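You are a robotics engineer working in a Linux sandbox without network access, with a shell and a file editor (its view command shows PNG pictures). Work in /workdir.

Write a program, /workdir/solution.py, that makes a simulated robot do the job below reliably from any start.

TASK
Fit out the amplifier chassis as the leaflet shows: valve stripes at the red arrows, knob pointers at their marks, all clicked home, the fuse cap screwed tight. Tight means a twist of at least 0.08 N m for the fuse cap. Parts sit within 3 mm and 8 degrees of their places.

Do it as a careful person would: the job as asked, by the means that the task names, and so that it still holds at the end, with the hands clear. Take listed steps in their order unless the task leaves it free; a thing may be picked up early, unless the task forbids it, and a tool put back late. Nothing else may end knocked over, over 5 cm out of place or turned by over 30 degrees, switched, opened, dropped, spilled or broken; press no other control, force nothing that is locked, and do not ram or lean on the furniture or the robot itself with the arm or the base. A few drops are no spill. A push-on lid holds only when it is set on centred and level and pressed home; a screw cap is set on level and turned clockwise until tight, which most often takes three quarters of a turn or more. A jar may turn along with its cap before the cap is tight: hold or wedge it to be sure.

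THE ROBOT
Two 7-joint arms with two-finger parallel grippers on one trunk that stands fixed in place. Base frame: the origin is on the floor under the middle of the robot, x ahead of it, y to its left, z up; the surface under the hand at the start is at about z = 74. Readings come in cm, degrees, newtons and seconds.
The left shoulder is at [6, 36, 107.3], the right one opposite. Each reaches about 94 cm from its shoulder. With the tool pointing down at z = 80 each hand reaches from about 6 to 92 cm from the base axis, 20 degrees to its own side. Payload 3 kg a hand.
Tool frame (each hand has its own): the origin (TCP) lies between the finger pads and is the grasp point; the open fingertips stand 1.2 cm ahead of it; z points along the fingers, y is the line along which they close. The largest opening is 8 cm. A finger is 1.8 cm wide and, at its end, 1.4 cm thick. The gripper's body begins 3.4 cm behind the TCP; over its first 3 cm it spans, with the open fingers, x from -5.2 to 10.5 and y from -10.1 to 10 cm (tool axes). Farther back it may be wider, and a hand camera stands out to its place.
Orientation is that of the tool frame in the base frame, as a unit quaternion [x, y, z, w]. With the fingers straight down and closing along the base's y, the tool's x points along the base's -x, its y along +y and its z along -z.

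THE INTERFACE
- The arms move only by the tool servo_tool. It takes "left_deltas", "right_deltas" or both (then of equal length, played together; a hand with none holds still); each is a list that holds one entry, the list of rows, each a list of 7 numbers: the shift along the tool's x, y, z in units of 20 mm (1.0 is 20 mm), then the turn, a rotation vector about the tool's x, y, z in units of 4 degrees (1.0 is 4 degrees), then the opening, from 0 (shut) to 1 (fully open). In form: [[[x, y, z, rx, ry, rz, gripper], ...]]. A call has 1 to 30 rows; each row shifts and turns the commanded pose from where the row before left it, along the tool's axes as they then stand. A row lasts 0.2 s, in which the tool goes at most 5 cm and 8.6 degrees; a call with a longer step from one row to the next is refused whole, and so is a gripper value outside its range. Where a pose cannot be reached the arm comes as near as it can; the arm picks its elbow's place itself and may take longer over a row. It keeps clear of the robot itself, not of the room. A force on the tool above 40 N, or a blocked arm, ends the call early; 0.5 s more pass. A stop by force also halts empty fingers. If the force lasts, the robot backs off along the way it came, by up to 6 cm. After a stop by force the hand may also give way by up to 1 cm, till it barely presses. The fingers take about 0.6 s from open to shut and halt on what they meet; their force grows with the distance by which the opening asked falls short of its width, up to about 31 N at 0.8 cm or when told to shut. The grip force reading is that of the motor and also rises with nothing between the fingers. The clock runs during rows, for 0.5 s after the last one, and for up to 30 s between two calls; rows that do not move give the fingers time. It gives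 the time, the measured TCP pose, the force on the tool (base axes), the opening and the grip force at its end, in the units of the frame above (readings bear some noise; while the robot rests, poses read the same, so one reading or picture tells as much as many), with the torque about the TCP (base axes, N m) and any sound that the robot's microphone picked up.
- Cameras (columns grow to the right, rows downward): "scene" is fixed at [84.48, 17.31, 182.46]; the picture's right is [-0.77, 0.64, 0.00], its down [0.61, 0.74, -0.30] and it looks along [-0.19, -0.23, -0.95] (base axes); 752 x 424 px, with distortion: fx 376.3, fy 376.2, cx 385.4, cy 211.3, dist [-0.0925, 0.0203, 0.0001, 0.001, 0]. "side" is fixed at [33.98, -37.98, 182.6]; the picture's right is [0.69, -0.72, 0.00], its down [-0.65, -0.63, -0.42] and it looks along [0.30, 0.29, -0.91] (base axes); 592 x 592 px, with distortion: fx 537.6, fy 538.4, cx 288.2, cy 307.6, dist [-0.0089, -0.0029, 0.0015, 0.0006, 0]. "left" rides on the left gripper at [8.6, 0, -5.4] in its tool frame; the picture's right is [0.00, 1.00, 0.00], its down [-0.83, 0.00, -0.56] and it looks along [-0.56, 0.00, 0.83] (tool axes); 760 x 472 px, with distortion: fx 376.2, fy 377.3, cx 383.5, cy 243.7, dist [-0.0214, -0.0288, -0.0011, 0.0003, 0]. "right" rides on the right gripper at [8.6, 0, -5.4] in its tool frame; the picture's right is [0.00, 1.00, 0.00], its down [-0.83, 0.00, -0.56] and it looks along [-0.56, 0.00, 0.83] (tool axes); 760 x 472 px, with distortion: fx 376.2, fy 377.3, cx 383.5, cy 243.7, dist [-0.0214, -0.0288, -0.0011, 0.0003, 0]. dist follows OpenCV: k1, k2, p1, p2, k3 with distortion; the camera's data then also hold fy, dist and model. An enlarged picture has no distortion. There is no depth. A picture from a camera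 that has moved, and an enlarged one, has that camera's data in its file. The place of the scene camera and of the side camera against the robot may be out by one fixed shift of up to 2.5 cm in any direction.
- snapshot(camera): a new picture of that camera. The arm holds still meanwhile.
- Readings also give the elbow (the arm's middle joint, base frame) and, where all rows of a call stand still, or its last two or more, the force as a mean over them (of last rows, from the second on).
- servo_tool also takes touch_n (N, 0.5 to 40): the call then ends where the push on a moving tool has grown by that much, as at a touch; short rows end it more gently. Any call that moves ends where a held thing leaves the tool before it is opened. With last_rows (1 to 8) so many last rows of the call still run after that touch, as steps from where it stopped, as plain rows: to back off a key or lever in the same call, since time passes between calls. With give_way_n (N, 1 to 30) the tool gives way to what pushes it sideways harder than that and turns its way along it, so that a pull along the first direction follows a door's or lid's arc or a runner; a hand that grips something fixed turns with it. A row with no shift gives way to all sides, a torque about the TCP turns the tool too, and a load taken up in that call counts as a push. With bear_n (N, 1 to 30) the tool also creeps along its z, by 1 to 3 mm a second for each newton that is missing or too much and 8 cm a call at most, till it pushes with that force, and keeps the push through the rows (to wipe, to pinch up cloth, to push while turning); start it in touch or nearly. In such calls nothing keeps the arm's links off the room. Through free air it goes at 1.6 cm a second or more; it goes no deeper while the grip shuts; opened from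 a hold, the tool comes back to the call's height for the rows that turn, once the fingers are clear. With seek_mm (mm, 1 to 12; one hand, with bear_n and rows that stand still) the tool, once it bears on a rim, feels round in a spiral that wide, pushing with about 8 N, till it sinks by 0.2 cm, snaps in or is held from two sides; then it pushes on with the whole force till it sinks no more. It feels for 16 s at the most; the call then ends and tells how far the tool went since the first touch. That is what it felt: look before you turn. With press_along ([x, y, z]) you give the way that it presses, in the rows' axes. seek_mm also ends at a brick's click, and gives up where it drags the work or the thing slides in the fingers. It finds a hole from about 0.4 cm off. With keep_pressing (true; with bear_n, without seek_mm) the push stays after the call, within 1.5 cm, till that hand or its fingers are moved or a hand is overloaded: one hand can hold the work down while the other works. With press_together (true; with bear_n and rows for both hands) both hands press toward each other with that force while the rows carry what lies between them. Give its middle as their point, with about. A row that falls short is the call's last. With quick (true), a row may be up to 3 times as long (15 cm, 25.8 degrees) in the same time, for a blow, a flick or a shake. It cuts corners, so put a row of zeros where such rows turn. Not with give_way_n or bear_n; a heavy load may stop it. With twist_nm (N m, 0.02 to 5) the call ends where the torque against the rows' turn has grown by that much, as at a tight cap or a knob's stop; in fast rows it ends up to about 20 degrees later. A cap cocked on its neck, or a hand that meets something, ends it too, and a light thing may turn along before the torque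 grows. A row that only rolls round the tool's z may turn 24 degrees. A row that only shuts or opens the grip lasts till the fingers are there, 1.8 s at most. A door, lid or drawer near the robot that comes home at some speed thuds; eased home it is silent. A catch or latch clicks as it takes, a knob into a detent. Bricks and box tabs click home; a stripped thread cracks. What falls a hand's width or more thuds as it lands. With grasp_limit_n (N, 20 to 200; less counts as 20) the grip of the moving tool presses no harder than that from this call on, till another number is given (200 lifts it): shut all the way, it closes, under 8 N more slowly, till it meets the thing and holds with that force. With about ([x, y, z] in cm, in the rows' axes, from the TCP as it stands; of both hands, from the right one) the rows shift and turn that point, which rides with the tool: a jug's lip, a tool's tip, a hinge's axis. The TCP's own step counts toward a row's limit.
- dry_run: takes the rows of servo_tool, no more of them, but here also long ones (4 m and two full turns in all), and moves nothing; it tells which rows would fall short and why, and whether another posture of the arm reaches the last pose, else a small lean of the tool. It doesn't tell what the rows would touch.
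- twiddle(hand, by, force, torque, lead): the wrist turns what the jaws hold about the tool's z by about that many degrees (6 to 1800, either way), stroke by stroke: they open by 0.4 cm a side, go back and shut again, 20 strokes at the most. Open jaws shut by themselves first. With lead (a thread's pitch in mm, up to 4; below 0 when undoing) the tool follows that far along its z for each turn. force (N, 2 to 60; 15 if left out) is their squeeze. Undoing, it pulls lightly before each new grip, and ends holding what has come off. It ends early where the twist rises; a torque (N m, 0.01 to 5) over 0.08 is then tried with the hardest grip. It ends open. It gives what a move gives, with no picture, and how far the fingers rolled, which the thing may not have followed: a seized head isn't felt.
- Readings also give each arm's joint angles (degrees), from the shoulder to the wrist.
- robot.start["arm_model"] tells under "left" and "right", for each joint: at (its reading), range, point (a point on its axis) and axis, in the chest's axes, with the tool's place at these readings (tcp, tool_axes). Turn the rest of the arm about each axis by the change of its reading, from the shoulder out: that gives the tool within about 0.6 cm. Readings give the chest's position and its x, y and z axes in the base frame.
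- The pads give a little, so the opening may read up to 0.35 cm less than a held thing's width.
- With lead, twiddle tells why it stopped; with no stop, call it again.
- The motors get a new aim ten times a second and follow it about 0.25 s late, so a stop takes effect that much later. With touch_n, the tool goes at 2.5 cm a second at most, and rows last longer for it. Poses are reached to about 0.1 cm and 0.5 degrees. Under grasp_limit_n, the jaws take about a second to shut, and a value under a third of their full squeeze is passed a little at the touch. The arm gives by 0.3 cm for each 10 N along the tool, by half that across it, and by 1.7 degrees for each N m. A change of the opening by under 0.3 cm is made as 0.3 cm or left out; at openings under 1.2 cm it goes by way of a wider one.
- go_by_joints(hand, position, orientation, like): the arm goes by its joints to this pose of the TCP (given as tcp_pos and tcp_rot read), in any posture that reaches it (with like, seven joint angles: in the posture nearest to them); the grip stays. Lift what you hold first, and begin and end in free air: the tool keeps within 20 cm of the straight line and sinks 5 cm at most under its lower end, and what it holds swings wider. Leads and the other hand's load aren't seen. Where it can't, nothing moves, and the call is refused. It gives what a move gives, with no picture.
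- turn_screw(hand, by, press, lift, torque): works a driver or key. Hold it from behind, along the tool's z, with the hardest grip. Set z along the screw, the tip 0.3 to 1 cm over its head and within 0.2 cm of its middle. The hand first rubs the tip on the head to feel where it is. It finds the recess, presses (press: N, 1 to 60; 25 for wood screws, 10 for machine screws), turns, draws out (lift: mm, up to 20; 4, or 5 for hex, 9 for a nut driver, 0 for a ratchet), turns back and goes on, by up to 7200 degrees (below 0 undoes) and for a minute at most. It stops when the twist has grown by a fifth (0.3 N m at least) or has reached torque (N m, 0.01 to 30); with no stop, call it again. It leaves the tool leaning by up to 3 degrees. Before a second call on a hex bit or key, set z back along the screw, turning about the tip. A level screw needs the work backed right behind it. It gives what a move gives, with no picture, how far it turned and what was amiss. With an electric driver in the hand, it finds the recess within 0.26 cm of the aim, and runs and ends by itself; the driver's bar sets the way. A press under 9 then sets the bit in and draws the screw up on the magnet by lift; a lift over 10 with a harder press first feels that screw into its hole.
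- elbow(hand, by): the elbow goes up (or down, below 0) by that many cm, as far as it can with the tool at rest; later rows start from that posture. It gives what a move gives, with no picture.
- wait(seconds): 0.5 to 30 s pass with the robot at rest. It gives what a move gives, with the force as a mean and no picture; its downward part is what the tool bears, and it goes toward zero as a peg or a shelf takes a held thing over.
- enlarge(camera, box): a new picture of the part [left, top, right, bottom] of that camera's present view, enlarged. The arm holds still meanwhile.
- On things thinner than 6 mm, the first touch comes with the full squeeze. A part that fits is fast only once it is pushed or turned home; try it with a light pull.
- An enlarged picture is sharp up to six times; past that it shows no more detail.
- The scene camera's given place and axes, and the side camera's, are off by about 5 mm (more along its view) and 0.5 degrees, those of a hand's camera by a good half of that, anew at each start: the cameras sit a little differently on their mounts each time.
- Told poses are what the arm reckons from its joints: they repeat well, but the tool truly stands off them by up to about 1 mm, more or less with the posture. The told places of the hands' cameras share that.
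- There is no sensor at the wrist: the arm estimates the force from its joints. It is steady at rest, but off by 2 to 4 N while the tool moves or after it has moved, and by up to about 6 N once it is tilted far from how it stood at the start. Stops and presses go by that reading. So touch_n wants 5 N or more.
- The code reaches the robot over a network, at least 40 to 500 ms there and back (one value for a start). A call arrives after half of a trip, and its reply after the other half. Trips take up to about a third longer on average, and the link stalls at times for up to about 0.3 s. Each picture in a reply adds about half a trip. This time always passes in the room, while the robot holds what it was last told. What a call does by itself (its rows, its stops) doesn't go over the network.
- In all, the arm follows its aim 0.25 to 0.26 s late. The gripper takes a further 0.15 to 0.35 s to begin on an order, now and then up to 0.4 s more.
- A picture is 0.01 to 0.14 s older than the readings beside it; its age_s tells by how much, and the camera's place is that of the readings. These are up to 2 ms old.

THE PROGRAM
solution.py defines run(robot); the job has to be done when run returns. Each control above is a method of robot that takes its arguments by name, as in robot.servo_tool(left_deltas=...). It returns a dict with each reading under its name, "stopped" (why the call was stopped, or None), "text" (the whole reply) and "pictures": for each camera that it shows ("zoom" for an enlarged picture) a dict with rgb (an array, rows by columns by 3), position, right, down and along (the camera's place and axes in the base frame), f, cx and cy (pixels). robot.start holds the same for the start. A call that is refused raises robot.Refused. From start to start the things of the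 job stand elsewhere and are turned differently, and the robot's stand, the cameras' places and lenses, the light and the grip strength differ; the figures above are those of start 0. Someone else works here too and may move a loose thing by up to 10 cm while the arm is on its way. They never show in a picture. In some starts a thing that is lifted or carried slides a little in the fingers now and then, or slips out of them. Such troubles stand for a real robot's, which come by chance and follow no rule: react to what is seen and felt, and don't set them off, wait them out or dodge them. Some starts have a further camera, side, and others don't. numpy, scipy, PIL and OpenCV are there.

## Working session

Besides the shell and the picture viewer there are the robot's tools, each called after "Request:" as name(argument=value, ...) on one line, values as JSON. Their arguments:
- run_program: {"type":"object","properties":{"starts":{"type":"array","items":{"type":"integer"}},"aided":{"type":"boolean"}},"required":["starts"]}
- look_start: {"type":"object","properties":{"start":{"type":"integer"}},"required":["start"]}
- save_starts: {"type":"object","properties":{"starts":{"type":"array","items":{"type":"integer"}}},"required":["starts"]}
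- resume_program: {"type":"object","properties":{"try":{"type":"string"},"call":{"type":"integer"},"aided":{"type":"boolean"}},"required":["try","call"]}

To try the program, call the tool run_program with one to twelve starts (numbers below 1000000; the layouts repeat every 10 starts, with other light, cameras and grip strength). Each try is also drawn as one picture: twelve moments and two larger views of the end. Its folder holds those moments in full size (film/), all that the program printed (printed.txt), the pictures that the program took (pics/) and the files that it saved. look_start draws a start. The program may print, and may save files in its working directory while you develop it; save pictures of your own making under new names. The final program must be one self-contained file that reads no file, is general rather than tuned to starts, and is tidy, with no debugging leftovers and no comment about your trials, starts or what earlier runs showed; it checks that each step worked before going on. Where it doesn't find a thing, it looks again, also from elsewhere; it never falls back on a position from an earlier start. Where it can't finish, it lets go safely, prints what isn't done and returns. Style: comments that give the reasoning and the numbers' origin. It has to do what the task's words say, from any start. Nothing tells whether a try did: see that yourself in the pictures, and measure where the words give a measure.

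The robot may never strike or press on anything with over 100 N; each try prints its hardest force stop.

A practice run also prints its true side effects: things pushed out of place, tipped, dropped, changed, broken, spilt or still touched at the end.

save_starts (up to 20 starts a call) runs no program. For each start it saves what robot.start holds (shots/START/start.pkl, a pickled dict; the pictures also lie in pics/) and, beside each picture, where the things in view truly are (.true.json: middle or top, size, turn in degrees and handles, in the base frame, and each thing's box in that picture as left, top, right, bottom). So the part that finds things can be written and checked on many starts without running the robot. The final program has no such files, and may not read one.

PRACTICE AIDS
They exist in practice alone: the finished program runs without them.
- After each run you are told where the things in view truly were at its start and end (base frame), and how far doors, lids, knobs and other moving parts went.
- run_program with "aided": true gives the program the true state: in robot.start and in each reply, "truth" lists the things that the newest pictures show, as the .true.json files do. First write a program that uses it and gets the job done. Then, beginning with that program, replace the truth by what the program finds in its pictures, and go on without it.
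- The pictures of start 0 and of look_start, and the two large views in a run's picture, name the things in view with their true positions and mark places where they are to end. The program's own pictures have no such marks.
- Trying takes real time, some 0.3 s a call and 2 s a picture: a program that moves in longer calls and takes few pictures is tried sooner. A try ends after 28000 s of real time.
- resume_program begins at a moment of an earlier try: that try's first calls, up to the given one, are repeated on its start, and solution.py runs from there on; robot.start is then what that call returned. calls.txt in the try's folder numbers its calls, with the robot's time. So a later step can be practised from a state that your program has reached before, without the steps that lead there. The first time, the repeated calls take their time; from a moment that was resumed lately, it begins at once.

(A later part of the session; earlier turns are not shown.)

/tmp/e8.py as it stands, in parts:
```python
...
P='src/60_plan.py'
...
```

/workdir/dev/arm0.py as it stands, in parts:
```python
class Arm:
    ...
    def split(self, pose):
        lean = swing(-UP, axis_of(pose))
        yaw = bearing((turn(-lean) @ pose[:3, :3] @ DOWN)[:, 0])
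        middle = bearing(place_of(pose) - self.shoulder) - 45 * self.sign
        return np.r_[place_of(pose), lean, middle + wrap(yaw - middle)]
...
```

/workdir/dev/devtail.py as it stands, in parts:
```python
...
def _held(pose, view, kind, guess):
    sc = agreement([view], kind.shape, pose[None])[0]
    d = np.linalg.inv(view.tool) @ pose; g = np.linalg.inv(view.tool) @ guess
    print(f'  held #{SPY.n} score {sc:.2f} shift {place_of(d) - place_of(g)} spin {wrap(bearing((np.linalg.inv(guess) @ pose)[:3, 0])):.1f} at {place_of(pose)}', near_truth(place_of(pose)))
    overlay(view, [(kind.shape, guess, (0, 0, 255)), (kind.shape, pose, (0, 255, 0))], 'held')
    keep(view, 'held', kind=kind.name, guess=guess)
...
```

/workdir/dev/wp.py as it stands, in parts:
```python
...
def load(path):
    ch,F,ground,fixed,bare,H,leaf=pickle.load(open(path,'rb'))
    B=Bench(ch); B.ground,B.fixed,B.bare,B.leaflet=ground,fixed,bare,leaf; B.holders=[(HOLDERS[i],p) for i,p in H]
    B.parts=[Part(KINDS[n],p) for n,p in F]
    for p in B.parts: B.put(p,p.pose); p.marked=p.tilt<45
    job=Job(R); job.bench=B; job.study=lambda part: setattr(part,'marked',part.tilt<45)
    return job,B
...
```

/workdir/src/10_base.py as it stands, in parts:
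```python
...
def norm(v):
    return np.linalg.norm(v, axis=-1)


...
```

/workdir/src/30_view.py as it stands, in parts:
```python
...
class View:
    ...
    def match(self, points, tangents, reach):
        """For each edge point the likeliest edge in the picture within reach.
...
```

```bash
cd /workdir && sed -n 132,226p runs/031_start13/printed.txt | cut -c1-250 | grep -v "touch_n': 7.0" 
```

```text
=== 5 small valve #286 t=754 real=530
  study #286-290 small valve views 2 score 0.90 [79.96 24.6  75.89] tilt 89.7/-91 spin -0.6 marked False moved [-0.05  0.02  0.02]  | truth small valve [79.9, 24.5, 75.8] tilt 90 yaw 179.0
  move #290 left cost 39.4 lean 0/10 w 5.7 op 7.7 from [79.96 24.6  76.49] to [50.1  -0.   75.69] 
  hover #293 score 0.83 shift [0.04 0.   0.01]
  gripped #296 o=5.59 hold [-0.02  0.    0.66]
    #297 t=787 l {'touch_n': 20.0} p=[80.0, 24.59, 78.12] F=[-1.7, 0.5, -1.2] o=5.59 g=36.1
  held #299 score 0.89 shift [-0.    0.06 -0.01] spin 0.0 at [50.    0.14 76.9 ] | truth small valve [49.9, 0.0, 76.9] tilt 90 yaw -178.0
    #300 t=799 l {'touch_n': 5.0} p=[50.1, 0.09, 75.72] F=[0.2, 0.4, 3.2] o=5.59 g=36.0 stopped in row 26 (left hand): the force on the tool changed by as much as was asked; the commanded pose now lies on the row's line, as far along as the tool got
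  study #302-307 small valve views 2 score 0.93 [50.21  0.14 75.1 ] tilt 89.7/-90 spin 0.2 marked False moved [ 0.2  -0.01  0.02]  | truth small valve [50.1, 0.0, 75.0] tilt 90 yaw 0.0
  move #307 left cost 16.9 lean 45/45 w 2.0 op 4.0 from [50.21 -1.45 75.85] to [50.45  0.9  78.56] 
  hover #309 score 0.94 shift [-0.02 -0.    0.01]
  gripped #312 o=1.93 hold [ 0.56 -0.    1.67]
    #313 t=831 l {'touch_n': 20.0} p=[50.2, -1.41, 77.44] F=[0.1, -0.7, -4.9] o=1.91 g=36.5
  held #315 score 0.76 shift [-0.01  0.04 -0.02] spin -0.0 at [50.15  0.15 78.81] | truth small valve [50.1, 0.1, 78.9] tilt 1 yaw 69.0
    #316 t=843 l {'touch_n': 5.0} p=[50.39, 0.86, 78.36] F=[0.1, 0.7, 4.5] o=1.91 g=36.2 stopped in row 26 (left hand): the force on the tool changed by as much as was asked; the commanded pose now lies on the row's line, as far along as the tool got
  study #318-322 small valve views 2 score 0.92 [50.25  0.23 76.96] tilt 0.0/88 spin -35.6 marked False moved [0.07 0.12 0.16]  | truth small valve [50.1, 0.1, 76.8] tilt 0 yaw 69.0
  move #322 right cost 2.5 lean 7/8 w 2.0 op 4.0 from [50.25  0.23 78.61] to [74.79 -0.47 84.27] SEAT
  hover #327 score 0.93 shift [ 0.03 -0.11 -0.  ]
  gripped #330 o=1.93 hold [0.23 0.   1.73]
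    #331 t=881 r {'touch_n': 20.0} p=[50.28, 0.13, 80.23] F=[0.7, 0.3, -1.2] o=1.93 g=36.2
  held #334 score 0.87 shift [-0.03 -0.01 -0.04] spin 0.0 at [74.87 -0.54 84.49] | truth small valve [75.0, -0.4, 84.4] tilt 1 yaw -75.0
  chassis #334 n 148 (array([ 0.03, -0.  ,  0.01]), 0.87)
    #337 t=898 r {'touch_n': 33.0} p=[74.72, -0.56, 84.85] F=[-0.2, 1.7, 4.3] o=1.93 g=36.1 stopped in row 23 (right hand): the force on the tool changed by as much as was asked; the commanded pose now lies on the row's line, as far along as the tool
  press #337 ok False above 0.51 off [-0.08 -0.09]
    #341 t=907 r {'touch_n': 33.0} p=[74.74, -0.54, 84.85] F=[-1.3, -0.7, 3.4] o=1.93 g=35.9 stopped in row 21 (right hand): the force on the tool changed by as much as was asked; the commanded pose now lies on the row's line, as far along as the too
  press #341 ok False above 0.51 off [-0.01 -0.11]
    #345 t=916 r {'touch_n': 33.0} p=[74.69, -0.64, 84.83] F=[-1.6, 0.7, 32.1] o=1.93 g=35.8
  press #346 ok False above 0.50 off [-0.12 -0.07]
    #350 t=928 r {'touch_n': 33.0} p=[74.86, -0.46, 84.86] F=[1.0, 1.4, 2.5] o=1.93 g=36.2 stopped in row 22 (right hand): the force on the tool changed by as much as was asked; the commanded pose now lies on the row's line, as far along as the tool 
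  press #350 ok False above 0.52 off [-0.   -0.07]
    #354 t=937 r {'touch_n': 33.0} p=[74.6, -0.56, 84.82] F=[1.7, -1.0, 31.3] o=1.93 g=36.2
  press #355 ok False above 0.49 off [-0.06 -0.07]
    #359 t=948 r {'touch_n': 33.0} p=[74.82, -0.59, 84.85] F=[-2.1, -0.5, 30.9] o=1.93 g=35.6
  press #360 ok False above 0.51 off [-0.13 -0.09]
    #364 t=959 r {'touch_n': 33.0} p=[74.69, -0.41, 84.84] F=[0.9, 0.6, 31.7] o=1.93 g=36.1
  press #365 ok False above 0.48 off [-0.19 -0.24]
    #369 t=969 r {'touch_n': 33.0} p=[74.59, -0.65, 84.83] F=[-0.8, -0.1, 32.8] o=1.93 g=36.0
  press #370 ok False above 0.50 off [-0.14 -0.03]
  held #373 score 0.89 shift [-0.03  0.   -0.04] spin -0.0 at [74.84 -0.5  84.45] | truth small valve [75.0, -0.4, 84.4] tilt 3 yaw -75.0
  chassis #373 n 148 (array([0.01, 0.01, 0.01]), 0.87)
    #376 t=982 r {'touch_n': 33.0} p=[74.8, -0.41, 84.83] F=[0.9, 0.2, 31.4] o=1.93 g=36.3
  press #377 ok False above 0.54 off [-0.18 -0.04]
    #381 t=994 r {'touch_n': 33.0} p=[74.65, -0.52, 84.83] F=[1.4, -0.5, 2.7] o=1.93 g=36.4 stopped in row 22 (right hand): the force on the tool changed by as much as was asked; the commanded pose now lies on the row's line, as far along as the tool
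  press #381 ok False above 0.54 off [ 0.05 -0.11]
    #385 t=1004 r {'touch_n': 33.0} p=[74.81, -0.64, 84.84] F=[0.5, -0.1, 2.2] o=1.93 g=35.9 stopped in row 22 (right hand): the force on the tool changed by as much as was asked; the commanded pose now lies on the row's line, as far along as the too
  press #385 ok False above 0.55 off [-0.04  0.01]
    #389 t=1013 r {'touch_n': 33.0} p=[74.85, -0.43, 84.84] F=[0.5, -0.5, 3.8] o=1.93 g=36.2 stopped in row 22 (right hand): the force on the tool changed by as much as was asked; the commanded pose now lies on the row's line, as far along as the too
  press #389 ok False above 0.55 off [ 0.02 -0.14]
    #393 t=1022 r {'touch_n': 33.0} p=[74.47, -0.63, 84.79] F=[-1.2, 0.2, 31.9] o=1.93 g=35.2
  press #394 ok False above 0.51 off [-0.11 -0.03]
    #398 t=1034 r {'touch_n': 33.0} p=[74.9, -0.58, 84.84] F=[-1.5, 0.0, 32.3] o=1.93 g=36.0
  press #399 ok False above 0.58 off [-0.02  0.01]
    #403 t=1045 r {'touch_n': 33.0} p=[74.54, -0.39, 84.81] F=[1.3, 0.5, 31.1] o=1.93 g=36.3
  press #404 ok False above 0.53 off [-0.08 -0.07]
    #408 t=1056 r {'touch_n': 33.0} p=[74.66, -0.75, 84.85] F=[-1.5, 1.4, 31.3] o=1.93 g=35.4
  press #409 ok False above 0.65 off [-0.07 -0.18]
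  held #412 score 0.90 shift [-0.02 -0.01 -0.03] spin -0.0 at [74.81 -0.47 84.5 ] | truth small valve [75.0, -0.3, 84.4] tilt 3 yaw -74.0
  chassis #412 n 157 (array([-0.02, -0.03,  0.02]), 0.88)
    #415 t=1069 r {'touch_n': 33.0} p=[74.81, -0.4, 84.84] F=[2.1, 1.5, 32.0] o=1.93 g=35.8
  press #416 ok False above 0.57 off [-0.08 -0.05]
    #420 t=1080 r {'touch_n': 33.0} p=[74.47, -0.6, 84.81] F=[0.5, 0.3, 2.2] o=1.93 g=35.7 stopped in row 22 (right hand): the force on the tool changed by as much as was asked; the commanded pose now lies on the row's line, as far along as the tool 
  press #420 ok False above 0.54 off [-0.02 -0.1 ]
    #424 t=1090 r {'touch_n': 33.0} p=[74.83, -0.77, 84.84] F=[0.7, 1.5, 32.2] o=1.93 g=36.1
  press #425 ok False above 0.58 off [-0.07 -0.1 ]
    #429 t=1101 r {'touch_n': 33.0} p=[74.76, -0.26, 84.85] F=[1.3, 0.2, 2.9] o=1.93 g=36.0 stopped in row 22 (right hand): the force on the tool changed by as much as was asked; the commanded pose now lies on the row's line, as far along as the tool
  press #429 ok False above 0.58 off [ 0.04 -0.01]
    #433 t=1110 r {'touch_n': 33.0} p=[74.42, -0.69, 84.14] F=[3.1, 0.7, 25.3] o=1.93 g=35.9 heard: snap
  press #434 ok True above -0.12 off [-0.11  0.02]
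  study #437-439 small valve views 2 score 0.92 [74.72 -0.6  82.62] tilt 0.0/-115 spin -179.6 marked False moved [0.19 0.07 0.09] off seat [-0.09 -0.12 -0.  ] | truth small valve [74.7, -0.6, 82.5] tilt 2 yaw -74.0
=== 6 screening can #439 t=1120 real=916
  study #439-443 screening can views 2 score 0.91/0.76 [ 86.55 -37.99  78.17] tilt 0.0/152 spin 0.0 marked False moved [-0.   -0.02  0.01]  | truth screening can [86.5, -38.0, 78.0] tilt 0 yaw -90.0
```

```bash
cd /workdir && cat src/30_view.py
```

```text
# ---------------------------------------------------------------------------------------------
# Pictures, and fitting shapes to them
# ---------------------------------------------------------------------------------------------

def sample(image, pixels):
    """Bilinear values of an image at an array of (column, row); zero outside it."""
    flat = np.clip(pixels.reshape(-1, 2), -9.0, 9999.0).astype(np.float32)
    padded = np.concatenate([flat, np.zeros((-len(flat) % 512 + 512, 2), np.float32)])  # remap wants a 2-d map
    values = cv2.remap(image, padded.reshape(-1, 512, 2), None, cv2.INTER_LINEAR)
    return values.reshape((-1,) + image.shape[2:])[:len(flat)].reshape(pixels.shape[:-1] + image.shape[2:])


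class View:
    """An undistorted picture from a hand's camera, with the pose it was taken from."""

    def __init__(self, picture, arm, target):
        self.arm, self.tool, self.rgb, self.f = arm, arm.tool, picture["rgb"], picture["f"]
        self.centre = np.array([picture["cx"], picture["cy"]]) - 0.5  # array indices name pixel middles
        self.told = frame(np.transpose([picture[k] for k in ("right", "down", "along")]), picture["position"])
        self.scale = self.f / norm(target - place_of(self.told))  # pixels per cm at the target
        self.clear = np.zeros(self.rgb.shape[:2], np.uint8)
        self.clear[3:-3, 3:-3] = 1
        self.floor = None                                        # a height map of the tops that have holes
        # The square root evens out the grain between bright and shaded parts of a picture.
        smooth = cv2.GaussianBlur(np.sqrt(self.rgb.astype(np.float32) + 4.0), (0, 0), 0.9)
        gx, gy = (cv2.Sobel(smooth, cv2.CV_32F, dx, 1 - dx, scale=0.125) for dx in (1, 0))
        self.slopes = np.dstack([dot(gx, gx), dot(gx, gy), dot(gy, gy)])
        # Most of a picture is plain, so a low quantile of its slope measures the grain.
        self.faint = max(0.05, 3.5 * np.sqrt(np.quantile((self.slopes[..., 0] + self.slopes[..., 2])[::4, ::4], 0.3)))

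    @property
    def camera(self):
        return self.told @ self.arm.mount

    def copy(self):
        """The same picture, from which other things can be struck."""
        twin = copy.copy(self)
        twin.clear = self.clear.copy()
        return twin

    @cached_property
    def paints(self):
        """For each of the colours how well each pixel fits it, 0 to 1, at half the size."""
        small = cv2.pyrDown(self.rgb)
        around = cv2.medianBlur(cv2.resize(small.max(2), None, fx=0.25, fy=0.25, interpolation=cv2.INTER_AREA), 21)
        red, green, blue = np.log(small / self.arm.white + 8.0).astype(np.float32).transpose(2, 0, 1)
        hue, saturation = np.degrees(np.arctan2(blue - green, red - green)), np.hypot(blue - green, red - green)
        light = np.log((small.max(2) + 8.0) / (cv2.resize(around, hue.shape[::-1]) + 8.0)).astype(np.float32)
        inside = [np.minimum.reduce([(within - np.abs(wrap(hue - tone))) / 10, (saturation - pale) / 0.1,
                                     (rich - saturation) / 0.1, (light - dim) / 0.2, (bright - light) / 0.2])
                  for tone, within, pale, rich, dim, bright in PAINTS.values()]
        return np.clip(np.array(inside) + 0.5, 0.0, 1.0).astype(np.float16)

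    @cached_property
    def layers(self):
        """Half-size maps for a coarse search: nearness to an edge for 8 directions, then the colours."""
        maps, slopes = [], cv2.pyrDown(self.slopes)
        for along in heading(np.arange(8) * 22.5).astype(np.float32):
            steep = self.contrast(slopes, along) ** 2
            near = grown = steep / (steep + self.faint ** 2) * self.clear[::2, ::2]
            for step in range(1, 6):
                grown = cv2.dilate(grown, cv2.getStructuringElement(step % 2, (3, 3)))
                near = np.maximum(near, grown * (1 - step / 7))
            maps.append(near)
        return (255 * np.concatenate([maps, self.paints])).astype(np.uint8)

    def project(self, points):
        camera = self.camera
        local = (points - place_of(camera)) @ camera[:3, :3]
        return self.centre + self.f * local[..., :2] / np.maximum(local[..., 2:], 0.5)

    def shows(self, points):
        return sample(self.clear, self.project(points)) > 0

    def covers(self, poses, shape):
        """For which of these poses the shape is at least partly in the picture."""
        off = np.abs(self.project(place_of(poses)) - np.array(self.clear.shape[::-1]) / 2)
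        return np.all(off < np.array(self.clear.shape[::-1]) / 2 + shape.length / 2 * self.scale, axis=-1)

    def hide(self, points):
        """Leave out of all fits what lies behind the convex hull of these points."""
        hull = cv2.convexHull(np.clip(self.project(points), -5000, 5000).astype(np.int32))
        cv2.fillConvexPoly(self.clear, hull, 0)

    def exposed(self, shape, poses, points):
        """False for those points of an upright shape that lie inside the hole or clamp it stands in."""
        if not shape.sinks or self.floor is None:
            return True
        return (points[..., 2] > self.floor[cells_of(place_of(poses))][:, None] - 0.1) | (poses[:, 2, 2:3] < 0.9)

    def outline(self, shape, poses):
        """The edge points of a shape at each of these poses, their directions and weights."""
        eyes = carry(np.linalg.inv(poses), [place_of(self.camera)])[:, 0]
        points, tangents, weights = shape.edges(eyes)
        points = carry(poses, points)
        return points, tangents @ np.swapaxes(poses[:, :3, :3], 1, 2), weights * self.exposed(shape, poses, points)

    def coat(self, shape, poses):
        """The painted spots of a shape at each of these poses, their colours and weights."""
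        eyes = carry(np.linalg.inv(poses), [place_of(self.camera)])[:, 0]
        points, colours, weights = shape.patches(eyes)
        points = carry(poses, points)
        return points, np.broadcast_to(colours, weights.shape), weights * self.exposed(shape, poses, points)

    def lookup(self, maps, points, layers, weights, offsets=np.zeros((1, 3))):
        """Weighted sums of map values, and of the weights in sight, for each pose and each offset of it."""
        pose, point = np.nonzero(weights > 0)
        camera = self.camera
        x, y, z = (((points[pose, point] - place_of(camera)) @ camera[:3, :3]).T.astype(np.float32)[:, :, None]
                   + (offsets @ camera[:3, :3]).T.astype(np.float32)[:, None])
        z = np.float32(self.f / 2) / np.maximum(z, 0.5)
        column, row = (np.clip(a * z + np.float32(c / 2 + 0.5), 0, size - 1).astype(np.int32)
                       for a, c, size in zip((x, y), self.centre, maps.shape[:0:-1]))
        pixel = row * maps.shape[2] + column
        seen = np.ascontiguousarray(self.clear[::2, ::2]).take(pixel).astype(np.float32)
        values = maps.take(pixel + (layers[pose, point] * maps[0].size)[:, None]) * seen
        summing = sparse.csr_matrix((weights[pose, point], (pose, np.arange(len(pose)))), (len(points), len(pose)))
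        return np.array([summing @ values, summing @ seen])

    @staticmethod
    def contrast(slopes, along):
        """How steeply the colour changes across a direction; nil for edges 35 degrees off it."""
        x, y = along[..., 0], along[..., 1]
        lengthwise = slopes[..., 0] * x * x + 2 * slopes[..., 1] * x * y + slopes[..., 2] * y * y
        return np.sqrt(np.maximum(slopes[..., 0] + slopes[..., 2] - 3 * lengthwise, 0.0))

    def match(self, points, tangents, reach):
        """For each edge point the likeliest edge in the picture within reach.

        Gives the direction in which the point would have to move, how far, and a strength 0 to 1.
        """
        across = unit(np.cross(tangents, points - place_of(self.camera)))
        here = self.project(points)
        sideways = (self.project(points + 0.01 * across) - here) / 0.01
        along = unit(self.project(points + 0.01 * tangents) - here)
        count = int(np.clip(reach * self.scale, 2, 24)) + 1
        offsets = np.arange(-count, count + 1, dtype=np.float32) * reach / (count - 1)
        pixels = here[..., None, :].astype(np.float32) + offsets[:, None] * sideways[..., None, :].astype(np.float32)
        steep = self.contrast(sample(self.slopes, pixels), along[..., None, :].astype(np.float32))
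        before, peak, after = steep[..., :-2], steep[..., 1:-1], steep[..., 2:]
        merit = (peak > before) * (peak >= after) * peak / (peak + 3 * self.faint) * np.exp(-(offsets[1:-1] / reach) ** 2)
        best = merit.argmax(-1)[..., None]
        before, peak, after, merit = (np.take_along_axis(a, best, -1)[..., 0] for a in (before, peak, after, merit))
        between = np.clip(0.5 * (before - after) / np.minimum(before - 2 * peak + after, -1e-6), -0.5, 0.5)
        distance = offsets[best[..., 0] + 1] + between * (offsets[1] - offsets[0])
        return across, distance, (merit > 0) * peak ** 2 / (peak ** 2 + self.faint ** 2)

    def pulls(self, shape, poses, reach):
        """What this picture says about a small move (shift, turn in radians) of each pose.

        Gives the normal equations of a robust fit, and the points and directions behind them.
        """
        points, tangents, weights = self.outline(shape, poses)
        weights = weights * self.shows(points)
        across, distance, strength = self.match(points, tangents, reach)
        levers = np.concatenate([across, np.cross(points - place_of(poses)[:, None], across)], -1)
        # Neighbouring points share their errors: count each as if it were good to 0.1 cm.
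        weights = weights * strength / (1 + (distance / (0.4 * reach)) ** 2) / 0.1 ** 2
        weighted = np.swapaxes(levers * weights[..., None], 1, 2)
        return weighted @ levers, (weighted @ distance[..., None])[..., 0]


def moved(poses, step):
    return frame(turn(np.degrees(step[..., 3:])) @ poses[..., :3, :3], place_of(poses) + step[..., :3])


def doubt(shift, tilt, axes=np.eye(3)):
    """The information in a guess that is good to these cm and degrees along and about the axes."""
    information = np.zeros((6, 6))
    information[:3, :3] = axes / np.square(np.broadcast_to(shift, 3)) @ axes.T
    information[3:, 3:] = axes / np.square(np.radians(np.broadcast_to(tilt, 3))) @ axes.T
    return information


def refine(views, shape, poses, prior, reaches=(0.5, 0.35, 0.2, 0.12, 0.12)):
    """Pull a stack of guessed poses onto the edges in the views, with a narrowing search."""
    poses, travelled = poses.copy(), np.zeros((len(poses), 6))
    prior = np.broadcast_to(prior, (len(poses), 6, 6))
    for reach in reaches:
        matrix, vector = prior.copy(), -(prior @ travelled[..., None])[..., 0]
        for view in views:
            near = view.covers(poses, shape)
            if near.any():
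                more = view.pulls(shape, poses[near], reach)
                matrix[near] += more[0]
                vector[near] += more[1]
        step = np.linalg.solve(matrix, vector[..., None])[..., 0]
        poses, travelled = moved(poses, step), travelled + step
    return poses


def verdict(edges, paint, enough):
    """A score from 0 to 1 out of the (fitting, seen) sums.  What is hardly seen scores little."""
    return edges[0] / np.maximum(edges[1], enough) * (0.5 + 0.5 * (paint[0] + 0.08) / (paint[1] + 0.1))


def sweep(views, shape, poses, offsets):
    """Coarse scores of a shape for each pose, shifted by each offset."""
    edges, paint = np.zeros((2, 2, len(poses), len(offsets)))
    whole = 1.0
    for view in views:
        points, tangents, weights = view.outline(shape, poses)
        whole = np.maximum(whole, weights.sum(1, keepdims=True))
        along = view.project(points + 0.01 * tangents) - view.project(points)
        edges += view.lookup(view.layers, points, np.rint(bearing(along) / 22.5).astype(int) % 8, weights, offsets)
        points, colours, weights = view.coat(shape, poses)
        paint += view.lookup(view.layers, points, colours + 8, weights, offsets)
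    edges[0] /= 255
    paint[0] /= 255
    return verdict(edges, paint, whole * min(1.5, 0.6 * len(views) + 0.1))


def agreement(views, shape, poses, reach=0.12, bonus=0.0):
    """Fine scores of a shape at these poses, with a bonus for each edge point more that fits than doesn't."""
    edges, paint = np.zeros((2, 2, len(poses)))
    whole = np.ones(len(poses))
    for view in views:
        near = view.covers(poses, shape)
        if near.any():
            # Each picture may be out by about a millimetre against the others.
            own = refine([view], shape, poses[near], doubt(0.08, 0.5), (2 * reach, 1.2 * reach))
            points, tangents, weights = view.outline(shape, own)
            whole[near] = np.maximum(whole[near], weights.sum(1))
            weights = weights * view.shows(points)
            edges[:, near] += [dot(weights, view.match(points, tangents, reach)[2]), weights.sum(1)]
            paint[:, near] += view.lookup(view.paints, *view.coat(shape, own))[..., 0]
    return verdict(edges, paint, whole * min(1.5, 0.6 * len(views) + 0.1)) + bonus * (2 * edges[0] - edges[1])


def distinct(poses, scores, most, apart=1.0, turned=25.0, axis=2):
    """The indices of the best poses, leaving out those that are much like a better one."""
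    order, chosen = np.argsort(-scores), []
    while len(order) and len(chosen) < most:
        best = poses[order[0]]
        chosen.append(order[0])
        order = order[(norm(place_of(poses[order]) - place_of(best)) > apart)
                      | (angle_between(poses[order, :3, axis], best[:3, axis]) > turned)]
    return np.array(chosen, int)
```

```bash
cd /workdir && for s in 11 14 13; do echo == $s; sed -n 1,14p runs/031_start$s/printed.txt | cut -c1-260; sed -n 18,34p runs/031_start$s/calls.txt | cut -c1-200 | head -3; done; cat src/40_bench.py | sed -n 1,175p
```

```text
== 11
  locate #0 from [68.   0.  79.3] tilt 0.0/0 spin 0.0
  outline #3 score 0.82 [ 66.99 -11.65  79.17] tilt 0.0/-68 spin -0.1
  chassis #21 n 316 (array([0.1 , 0.22, 0.03]), 0.87)
  chassis #21 n 364 (array([-0.02, -0.01, -0.01]), 0.88)
  chassis #21 n 388 (array([ 0.  , -0.01,  0.03]), 0.87)
  chassis #21 n 373 (array([-0.24, -0.03, -0.01]), 0.87)
  chassis #21 n 418 (array([-0.02,  0.06, -0.  ]), 0.86)
  chassis #21 n 315 (array([ 0.01,  0.01, -0.01]), 0.89)
  chassis #21 n 343 (array([-0.  ,  0.03,  0.  ]), 0.89)
  chassis #21 n 231 (array([-0.03, -0.01, -0.  ]), 0.89)
  located #21 [ 66.58 -11.17  79.43] tilt 0.0/-143 spin 0.0 | truth amplifier chassis [66.5, -11.0, 80.1] tilt 0 yaw -90.0
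    #23 t=62 r {'touch_n': 5.0} p=[62.72, -7.65, 80.68] F=[-2.4, -1.3, 2.7] o=0.0 g=30.6 stopped in row 15 (right hand): the force on the tool changed by as much as was asked; the commanded pose now lies on the row's line, as far along as the tool got
  set up #25 [ 66.5  -11.07  79.44] tilt 0.0/-149 spin 0.1 [array([ 0.07, -0.24, -0.32]), array([ 0.03, -0.08, -0.38])] [array([ 0.24,  0.11, -0.3 ]), array([ 0.25, -0.18, -0.06])]
  unwind #76 left [-64.6, 15.8, 84.5, 118.0, -16.9, 60.0, -32.2]
18 48.3 s servo_tool
19 48.4 s enlarge
20 52.5 s servo_tool
== 14
  locate #0 from [68.   0.  79.3] tilt 0.0/0 spin 0.0
  outline #3 score 0.82 [ 76.85 -10.92  79.25] tilt 0.0/-102 spin -0.0
  chassis #21 n 311 (array([0.01, 0.01, 0.  ]), 0.87)
  chassis #21 n 377 (array([-0.02, -0.  ,  0.01]), 0.88)
  chassis #21 n 393 (array([ 0.03,  0.02, -0.03]), 0.88)
  chassis #21 n 368 (array([ 0.  , -0.01,  0.01]), 0.86)
  chassis #21 n 403 (array([-0.09, -0.09,  0.08]), 0.86)
  chassis #21 n 310 (array([-0.31, -0.07,  0.06]), 0.89)
  chassis #21 n 340 (array([-0.18,  0.04,  0.01]), 0.89)
  chassis #21 n 222 (array([-0.02,  0.14,  0.03]), 0.89)
  located #21 [ 76.43 -10.99  79.07] tilt 0.0/-111 spin -0.1 | truth amplifier chassis [76.5, -11.0, 80.1] tilt 0 yaw -90.0
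    #23 t=63 r {'touch_n': 5.0} p=[72.53, -7.43, 80.62] F=[1.8, -0.6, 2.8] o=0.0 g=31.7 stopped in row 13 (right hand): the force on the tool changed by as much as was asked; the commanded pose now lies on the row's line, as far along as the tool got
  set up #25 [ 76.43 -11.    79.38] tilt 0.0/-116 spin -0.0 [array([-0.11,  0.08, -0.51]), array([-0.17,  0.17,  0.68])] [array([ 0.33, -0.22, -0.19]), array([-0.06, -0.03,  0.17])]
found 18 #86 t=182 real=122 chassis [ 76.43 -11.    79.38] tilt 0.0/-116 spin -0.0 holders 3
18 49.1 s servo_tool
19 49.2 s enlarge
20 53.6 s servo_tool
== 13
  locate #0 from [68.   0.  79.3] tilt 0.0/0 spin 0.0
  outline #3 score 0.86 [76.8  -0.95 79.54] tilt 0.0/86 spin -0.4
  chassis #23 n 308 (array([0.04, 0.01, 0.02]), 0.88)
  chassis #23 n 364 (array([0.01, 0.  , 0.  ]), 0.88)
  chassis #23 n 382 (array([-0.05,  0.01, -0.01]), 0.88)
  chassis #23 n 354 (array([-0.  ,  0.03, -0.03]), 0.88)
  chassis #23 n 418 (array([-0.01, -0.01, -0.01]), 0.86)
  chassis #23 n 331 (array([0.02, 0.01, 0.  ]), 0.89)
  chassis #23 n 385 (array([-0.02,  0.  , -0.01]), 0.88)
  chassis #23 n 237 (array([ 0.02, -0.03,  0.01]), 0.89)
  located #23 [76.59 -0.99 79.41] tilt 0.0/160 spin 0.1 | truth amplifier chassis [76.5, -1.0, 80.1] tilt 0 yaw -90.0
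    #29 t=85 l {'touch_n': 5.0} p=[72.71, 2.56, 80.66] F=[-0.1, -0.5, 2.1] o=0.0 g=27.9 stopped in row 18 (left hand): the force on the tool changed by as much as was asked; the commanded pose now lies on the row's line, as far along as the tool got
  set up #31 [76.59 -0.99 79.42] tilt 0.0/-176 spin 0.1 [array([0.07, 0.04, 0.08]), array([ 0.02, -0.09, -0.15])] [array([ 0.3 , -0.13, -0.03]), array([ 0.04, -0.01, -0.05])]
  unwind #70 right [113.6, -27.8, -115.4, 101.5, -26.1, 66.5, -24.2]
18 49.4 s servo_tool
19 49.5 s enlarge
20 52.9 s servo_tool


# ---------------------------------------------------------------------------------------------
# The bench: what stands where, as the pictures show it
# ---------------------------------------------------------------------------------------------

SURE = 0.45                              # score from which a shape counts as seen


@dataclass(eq=False)
class Part:
    kind: Kind
    pose: np.ndarray = None
    seat: Seat = None        # where it is fitted
    fast: bool = False       # whether it has clicked home there, or is screwed tight
    marked: bool = False     # whether the pose's spin is that of its stripe or pointer

    @property
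    def place(self):
        return place_of(self.pose)

    @property
    def tilt(self):
        return float(angle_between(axis_of(self.pose), UP))

    @property
    def hides(self):
        """On its holder the cap is black on black, and better felt than seen."""
        return self.kind is FUSE_CAP and self.seat is not None


def raise_to(heights, outline, top):
    """Raise a height map to top inside the convex hull of the outline's points."""
    mask = np.zeros(MAP_SIZE, np.uint8)
    hull = cv2.convexHull(np.rint((outline[:, 1::-1] - CORNER[::-1]) / CELL * 16).astype(np.int32))
    cv2.fillConvexPoly(mask, hull, 1, shift=4)
    np.maximum(heights, top, out=heights, where=mask > 0, casting="unsafe")


def raise_over(heights, kind, pose):
    """Raise a height map to the upper side of a part."""
    points = carry(pose, kind.skin)
    np.maximum.at(heights, cells_of(points), points[:, 2].astype(np.float32))


def crosses(point, eye, box):
    """Whether the line of sight to a point passes through an upright box, or close by it."""
    outline = cv2.convexHull(box[:, :2].astype(np.float32))
    return any(z < box[:, 2].max() + 1.5 and cv2.pointPolygonTest(outline, (x, y), True) > -1.5 for x, y, z in np.linspace(point, eye, 20))


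def search(views, shape, poses, spots, step, keep, axis=2, floor=None):
    """The best poses of a shape from a coarse search; the poses are tried at and around each spot.

    With a height map as floor, places under it are left out.
    """
    offsets = grid(np.arange(-3, 4), np.arange(-3, 4), [0]) * step
    found, scores = [], []
    for spot in spots:
        near = [view for view in views if view.covers(frame(place=spot), shape)]
        table = sweep(near, shape, shifted(poses, spot), offsets)
        if floor is not None:
            table *= spot[2] + poses[:, 2, 3:] > floor[cells_of(spot + offsets)]
        which, where = np.unravel_index(np.argsort(-table, axis=None)[:60], table.shape)
        found.append(shifted(poses[which], spot + offsets[where]))
        scores.append(table[which, where])
    found, scores = np.concatenate(found), np.concatenate(scores)
    return found[distinct(found, scores, keep, 1.7 * step, axis=axis)]


def best_fit(views, shape, guesses, prior, reaches, tolerance=0.12):
    """The pose that fits best after refining each guess, and its score."""
    poses = refine(views, shape, guesses, prior, reaches)
    scores = agreement(views, shape, poses, tolerance)
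    return poses[scores.argmax()], scores.max()


def polish(views, kind, pose):
    """Refine from many starts around a pose, whose spin is kept: a part may lean, or a shadow may have caught the fit."""
    scatter = np.random.default_rng(0).normal(size=(24, 6)) * np.r_[0.25, 0.25, 0.3, np.radians([13.0, 13.0, 9.0])]
    scatter[0] = 0.0
    axes, before = pose[:3, :3], 0.3
    for share in (1.0, -1.0, 0.7, -0.7, 0.5):
        pose, score = best_fit(views, kind.shape, moved(pose, share * scatter), doubt(0.5, 20.0), (0.35, 0.25, 0.15, 0.12))
        if score < before + 0.015:
            break
        before = score
    return frame(turn(swing(axes[:, 2], axis_of(pose))) @ axes, place_of(pose))


def ink_of(view, kind):
    """A picture in which a part's mark is bright: a white mark is so in all three colours, a black one dark in all."""
    return np.log(view.rgb.min(2) + np.float32(20)) if kind.ink > 0 else -np.log(view.rgb.max(2) + np.float32(20))


def pointer_skew(view, kind, pose):
    """The angle from a pose's x to the pointer near it, or None.  The bar's own direction is good to 0.6 degrees."""
    along, across = np.linspace(0.25, 0.9, 8), np.linspace(-0.4, 0.4, 41)
    values = sample(ink_of(view, kind), view.project(carry(pose, grid(along, across, [kind.length / 2])))).reshape(8, -1)
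    peak, plain = values.max(1, keepdims=True), np.median(values, axis=1, keepdims=True)
    weights = np.maximum(values - (peak + plain) / 2, 1e-9)
    middles = weights @ across / weights.sum(1)
    bar = np.polyfit(along, middles, 1)
    straight = np.std(middles - np.polyval(bar, along)) < 0.008
    return np.degrees(np.arctan(bar[0])) if straight and np.min(peak - plain) > 0.25 and abs(bar[1]) < 0.15 else None


def read_mark(views, kind, pose):
    """The pose spun so that its x points at the stripe or pointer, or None if that doesn't show."""
    angles = np.arange(0.0, 360.0, 2.0)
    if kind.mark == "pointer":  # (height, radius, share of the axis in the face's normal) of hoops that cross the mark
        hoops, aside = [(kind.length, radius, 1.0) for radius in (0.5, 0.65, 0.8, 0.92)], 0.24
    else:
        hoops, aside = [(z, 1.6, 0.0) for z in (1.6, 1.95, 2.3, 2.65, 2.95)], 0.4
    total, count = np.zeros((2, len(angles)))
    for view in views:
        own = refine([view], kind.shape, pose[None], doubt(0.1, 0.5, pose[:3, :3]), (0.25, 0.15, 0.1))[0]
        ink = ink_of(view, kind)
        for z, radius, share in hoops:
            points = carry(own, radius * heading(angles) + (z - kind.length / 2) * UP)
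            normals = (share * UP + (1 - share) * heading(angles)) @ own[:3, :3].T
            weight = np.clip(5 * dot(normals, unit(place_of(view.camera) - points)) - 0.5, 0.0, 1.0) * view.shows(points)
            values, step = sample(ink, view.project(points)), int(np.degrees(aside / radius) / 2)
            total += weight * np.minimum(values - np.maximum(np.roll(values, step), np.roll(values, -step)), 0.8).clip(-0.1)
            count += weight
    ridge = ndimage.gaussian_filter1d(total / (count + 1.5), 2.0, mode="wrap")
    if ridge.max() < 0.2:
        return None
    peak = np.maximum(ridge - 0.4 * ridge.max(), 0.0) * (np.abs(wrap(angles - angles[ridge.argmax()])) < 20)
    pose = pose @ frame(yawed(bearing(peak @ heading(angles))))
    if kind.mark == "stripe":
        return pose
    skews = [skew for view in views if (skew := pointer_skew(view, kind, pose)) is not None]
    return pose @ frame(yawed(np.median(skews))) if skews else None


def find_chassis(views, middle):
    """The chassis' rough pose from wide pictures of the table around a point on it, or None."""
    spots = middle + grid(np.arange(-21, 22, 7), np.arange(-35, 36, 7), [MAT_HEIGHT + CHASSIS_HEIGHT])
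    guesses = search(views, CHASSIS_OUTLINE, frame(yawed(np.arange(0.0, 360.0, 5.0))), spots, 1.0, 6, axis=0)
    pose, score = best_fit(views, CHASSIS_OUTLINE, guesses, doubt((2, 2, 1), (0.002, 0.002, 5)), (1.2, 0.8, 0.5, 0.3), 0.25)
    return pose if score > SURE + 0.1 else None


def sight_chassis(view, chassis):
    """The chassis' pose as one close picture has it, or None if it isn't about where it is thought to be."""
    wire = CHASSIS.wire[view.shows(carry(chassis, CHASSIS.wire[:, :3]))]
    if len(wire) < 30:  # too little of it shows to tell
        return chassis
    # Its rings come in pairs 0.3 cm apart, so the fit has to begin within half of that.
    starts = shifted(chassis, grid(*[np.linspace(-0.5, 0.5, 6)] * 2, [0.0]))
    pose, score = best_fit([view], Flat([wire]), starts, doubt((0.3, 0.3, 0.04), (0.002, 0.002, 0.5)), (0.2, 0.15, 0.12, 0.12, 0.1, 0.1), 0.08)
    return pose if score > SURE else None


def fit_held(view, kind, guess):
    """The pose of a part in the fingers.

    One picture tells little about its depth, so the guess counts for much; but it may have slid down or been pushed up.
    """
    slides = np.r_[0.0, np.linspace(-0.9, 1.8, 10)]
    poses = refine([view], kind.shape, shifted(guess, np.outer(slides, -UP)), doubt((0.04, 0.1, 0.04), 0.4, view.tool[:3, :3]), (0.2, 0.12, 0.08))
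    scores = agreement([view], kind.shape, poses)
    pose = poses[scores.argmax() if scores.max() > max(scores[0], SURE) + 0.15 else 0]
    if kind.mark == "pointer":  # a knob has flats, which the pads turn to themselves
        return pose @ frame(yawed(pointer_skew(view, kind, pose) or 0.0))
    return pose


def adjoint(pose, about):
    """Turns a small move of a pose, in its own axes, into the same move about a point, in the base's."""
    matrix = np.kron(np.eye(2), pose[:3, :3])
    matrix[:3, 3:] = np.cross(pose[:3, :3].T, about - place_of(pose)).T
    return matrix
```

```bash
cd /workdir && export OMP_NUM_THREADS=1 && ls runs | tail -22 | tr '\n' ' '; cat > dev/probes.py <<'EOF'
import re,glob,pickle,sys,numpy as np
ang=np.radians(137.5*np.arange(32.)); P=0.06*np.sqrt(np.arange(32.))[:,None]*np.c_[np.cos(ang),np.sin(ang)]
out=[]
for d in sorted(sum([glob.glob(f'runs/{r}_start*') for r in sys.argv[1:]],[])):
    name=None;n=0;held=None
    for l in open(d+'/printed.txt'):
        if l.startswith('==='): name=' '.join(l.split()[2:4])
        if l.startswith('  move'): n=0
        m=re.match(r'  held #(\d+)',l)
        if m: held=int(m.group(1))
        m=re.match(r'  press #(\d+) ok (\w+)',l)
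        if m:
            if m.group(2)=='True':
                try: k=pickle.load(open(f'{d}/k{held:04d}_held.pkl','rb'))
                except Exception as e: continue
                T=k['tool']; y=T[:2,1]/np.linalg.norm(T[:2,1]); x=np.array([-y[1],y[0]]); x*=np.sign(x@T[:2,0])
                out.append((name,n,P[n]@x,P[n]@y,np.degrees(np.arccos(-T[2,2])),d))
                n=0
            else: n+=1
import collections
print(len(out),collections.Counter(o[1] for o in out))
for o in out:
    if o[1]>=5: print(o[0],o[1],'x %.2f y %.2f lean %.0f'%o[2:5],o[5])
a=np.array([o[2:4] for o in out if o[1]>=3]); print(len(a),a.mean(0),np.sqrt((a**2).mean(0)))
EOF
python3 dev/probes.py 021 030 031
```

```text
020_start13 021_start10 021_start12 021_start16 021_start17 021_start18 022_start16 023_start10 024_start10 025_start10 026_start10 027_start17 028_start13 029_start13 030_start11 030_start13 030_start14 030_start15 030_start19 031_start11 031_start13 031_start14 238 Counter({0: 186, 4: 18, 1: 17, 2: 8, 3: 2, 8: 2, 5: 2, 27: 1, 6: 1, 20: 1})
small valve 27 x 0.28 y 0.15 lean 8 runs/030_start13
screening can 6 x 0.10 y 0.10 lean 8 runs/030_start14
screening can 8 x -0.16 y -0.06 lean 1 runs/030_start14
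screening can 5 x -0.04 y -0.13 lean 0 runs/030_start14
red knob 8 x 0.08 y -0.15 lean 8 runs/030_start14
yellow knob 5 x 0.11 y 0.07 lean 8 runs/030_start14
small valve 20 x 0.25 y -0.09 lean 8 runs/031_start13
27 [ 0.04519272 -0.00203755] [0.12617398 0.07080579]/workdir/dev/probes.py:17: RuntimeWarning: invalid value encountered in arccos
  out.append((name,n,P[n]@x,P[n]@y,np.degrees(np.arccos(-T[2,2])),d))
```

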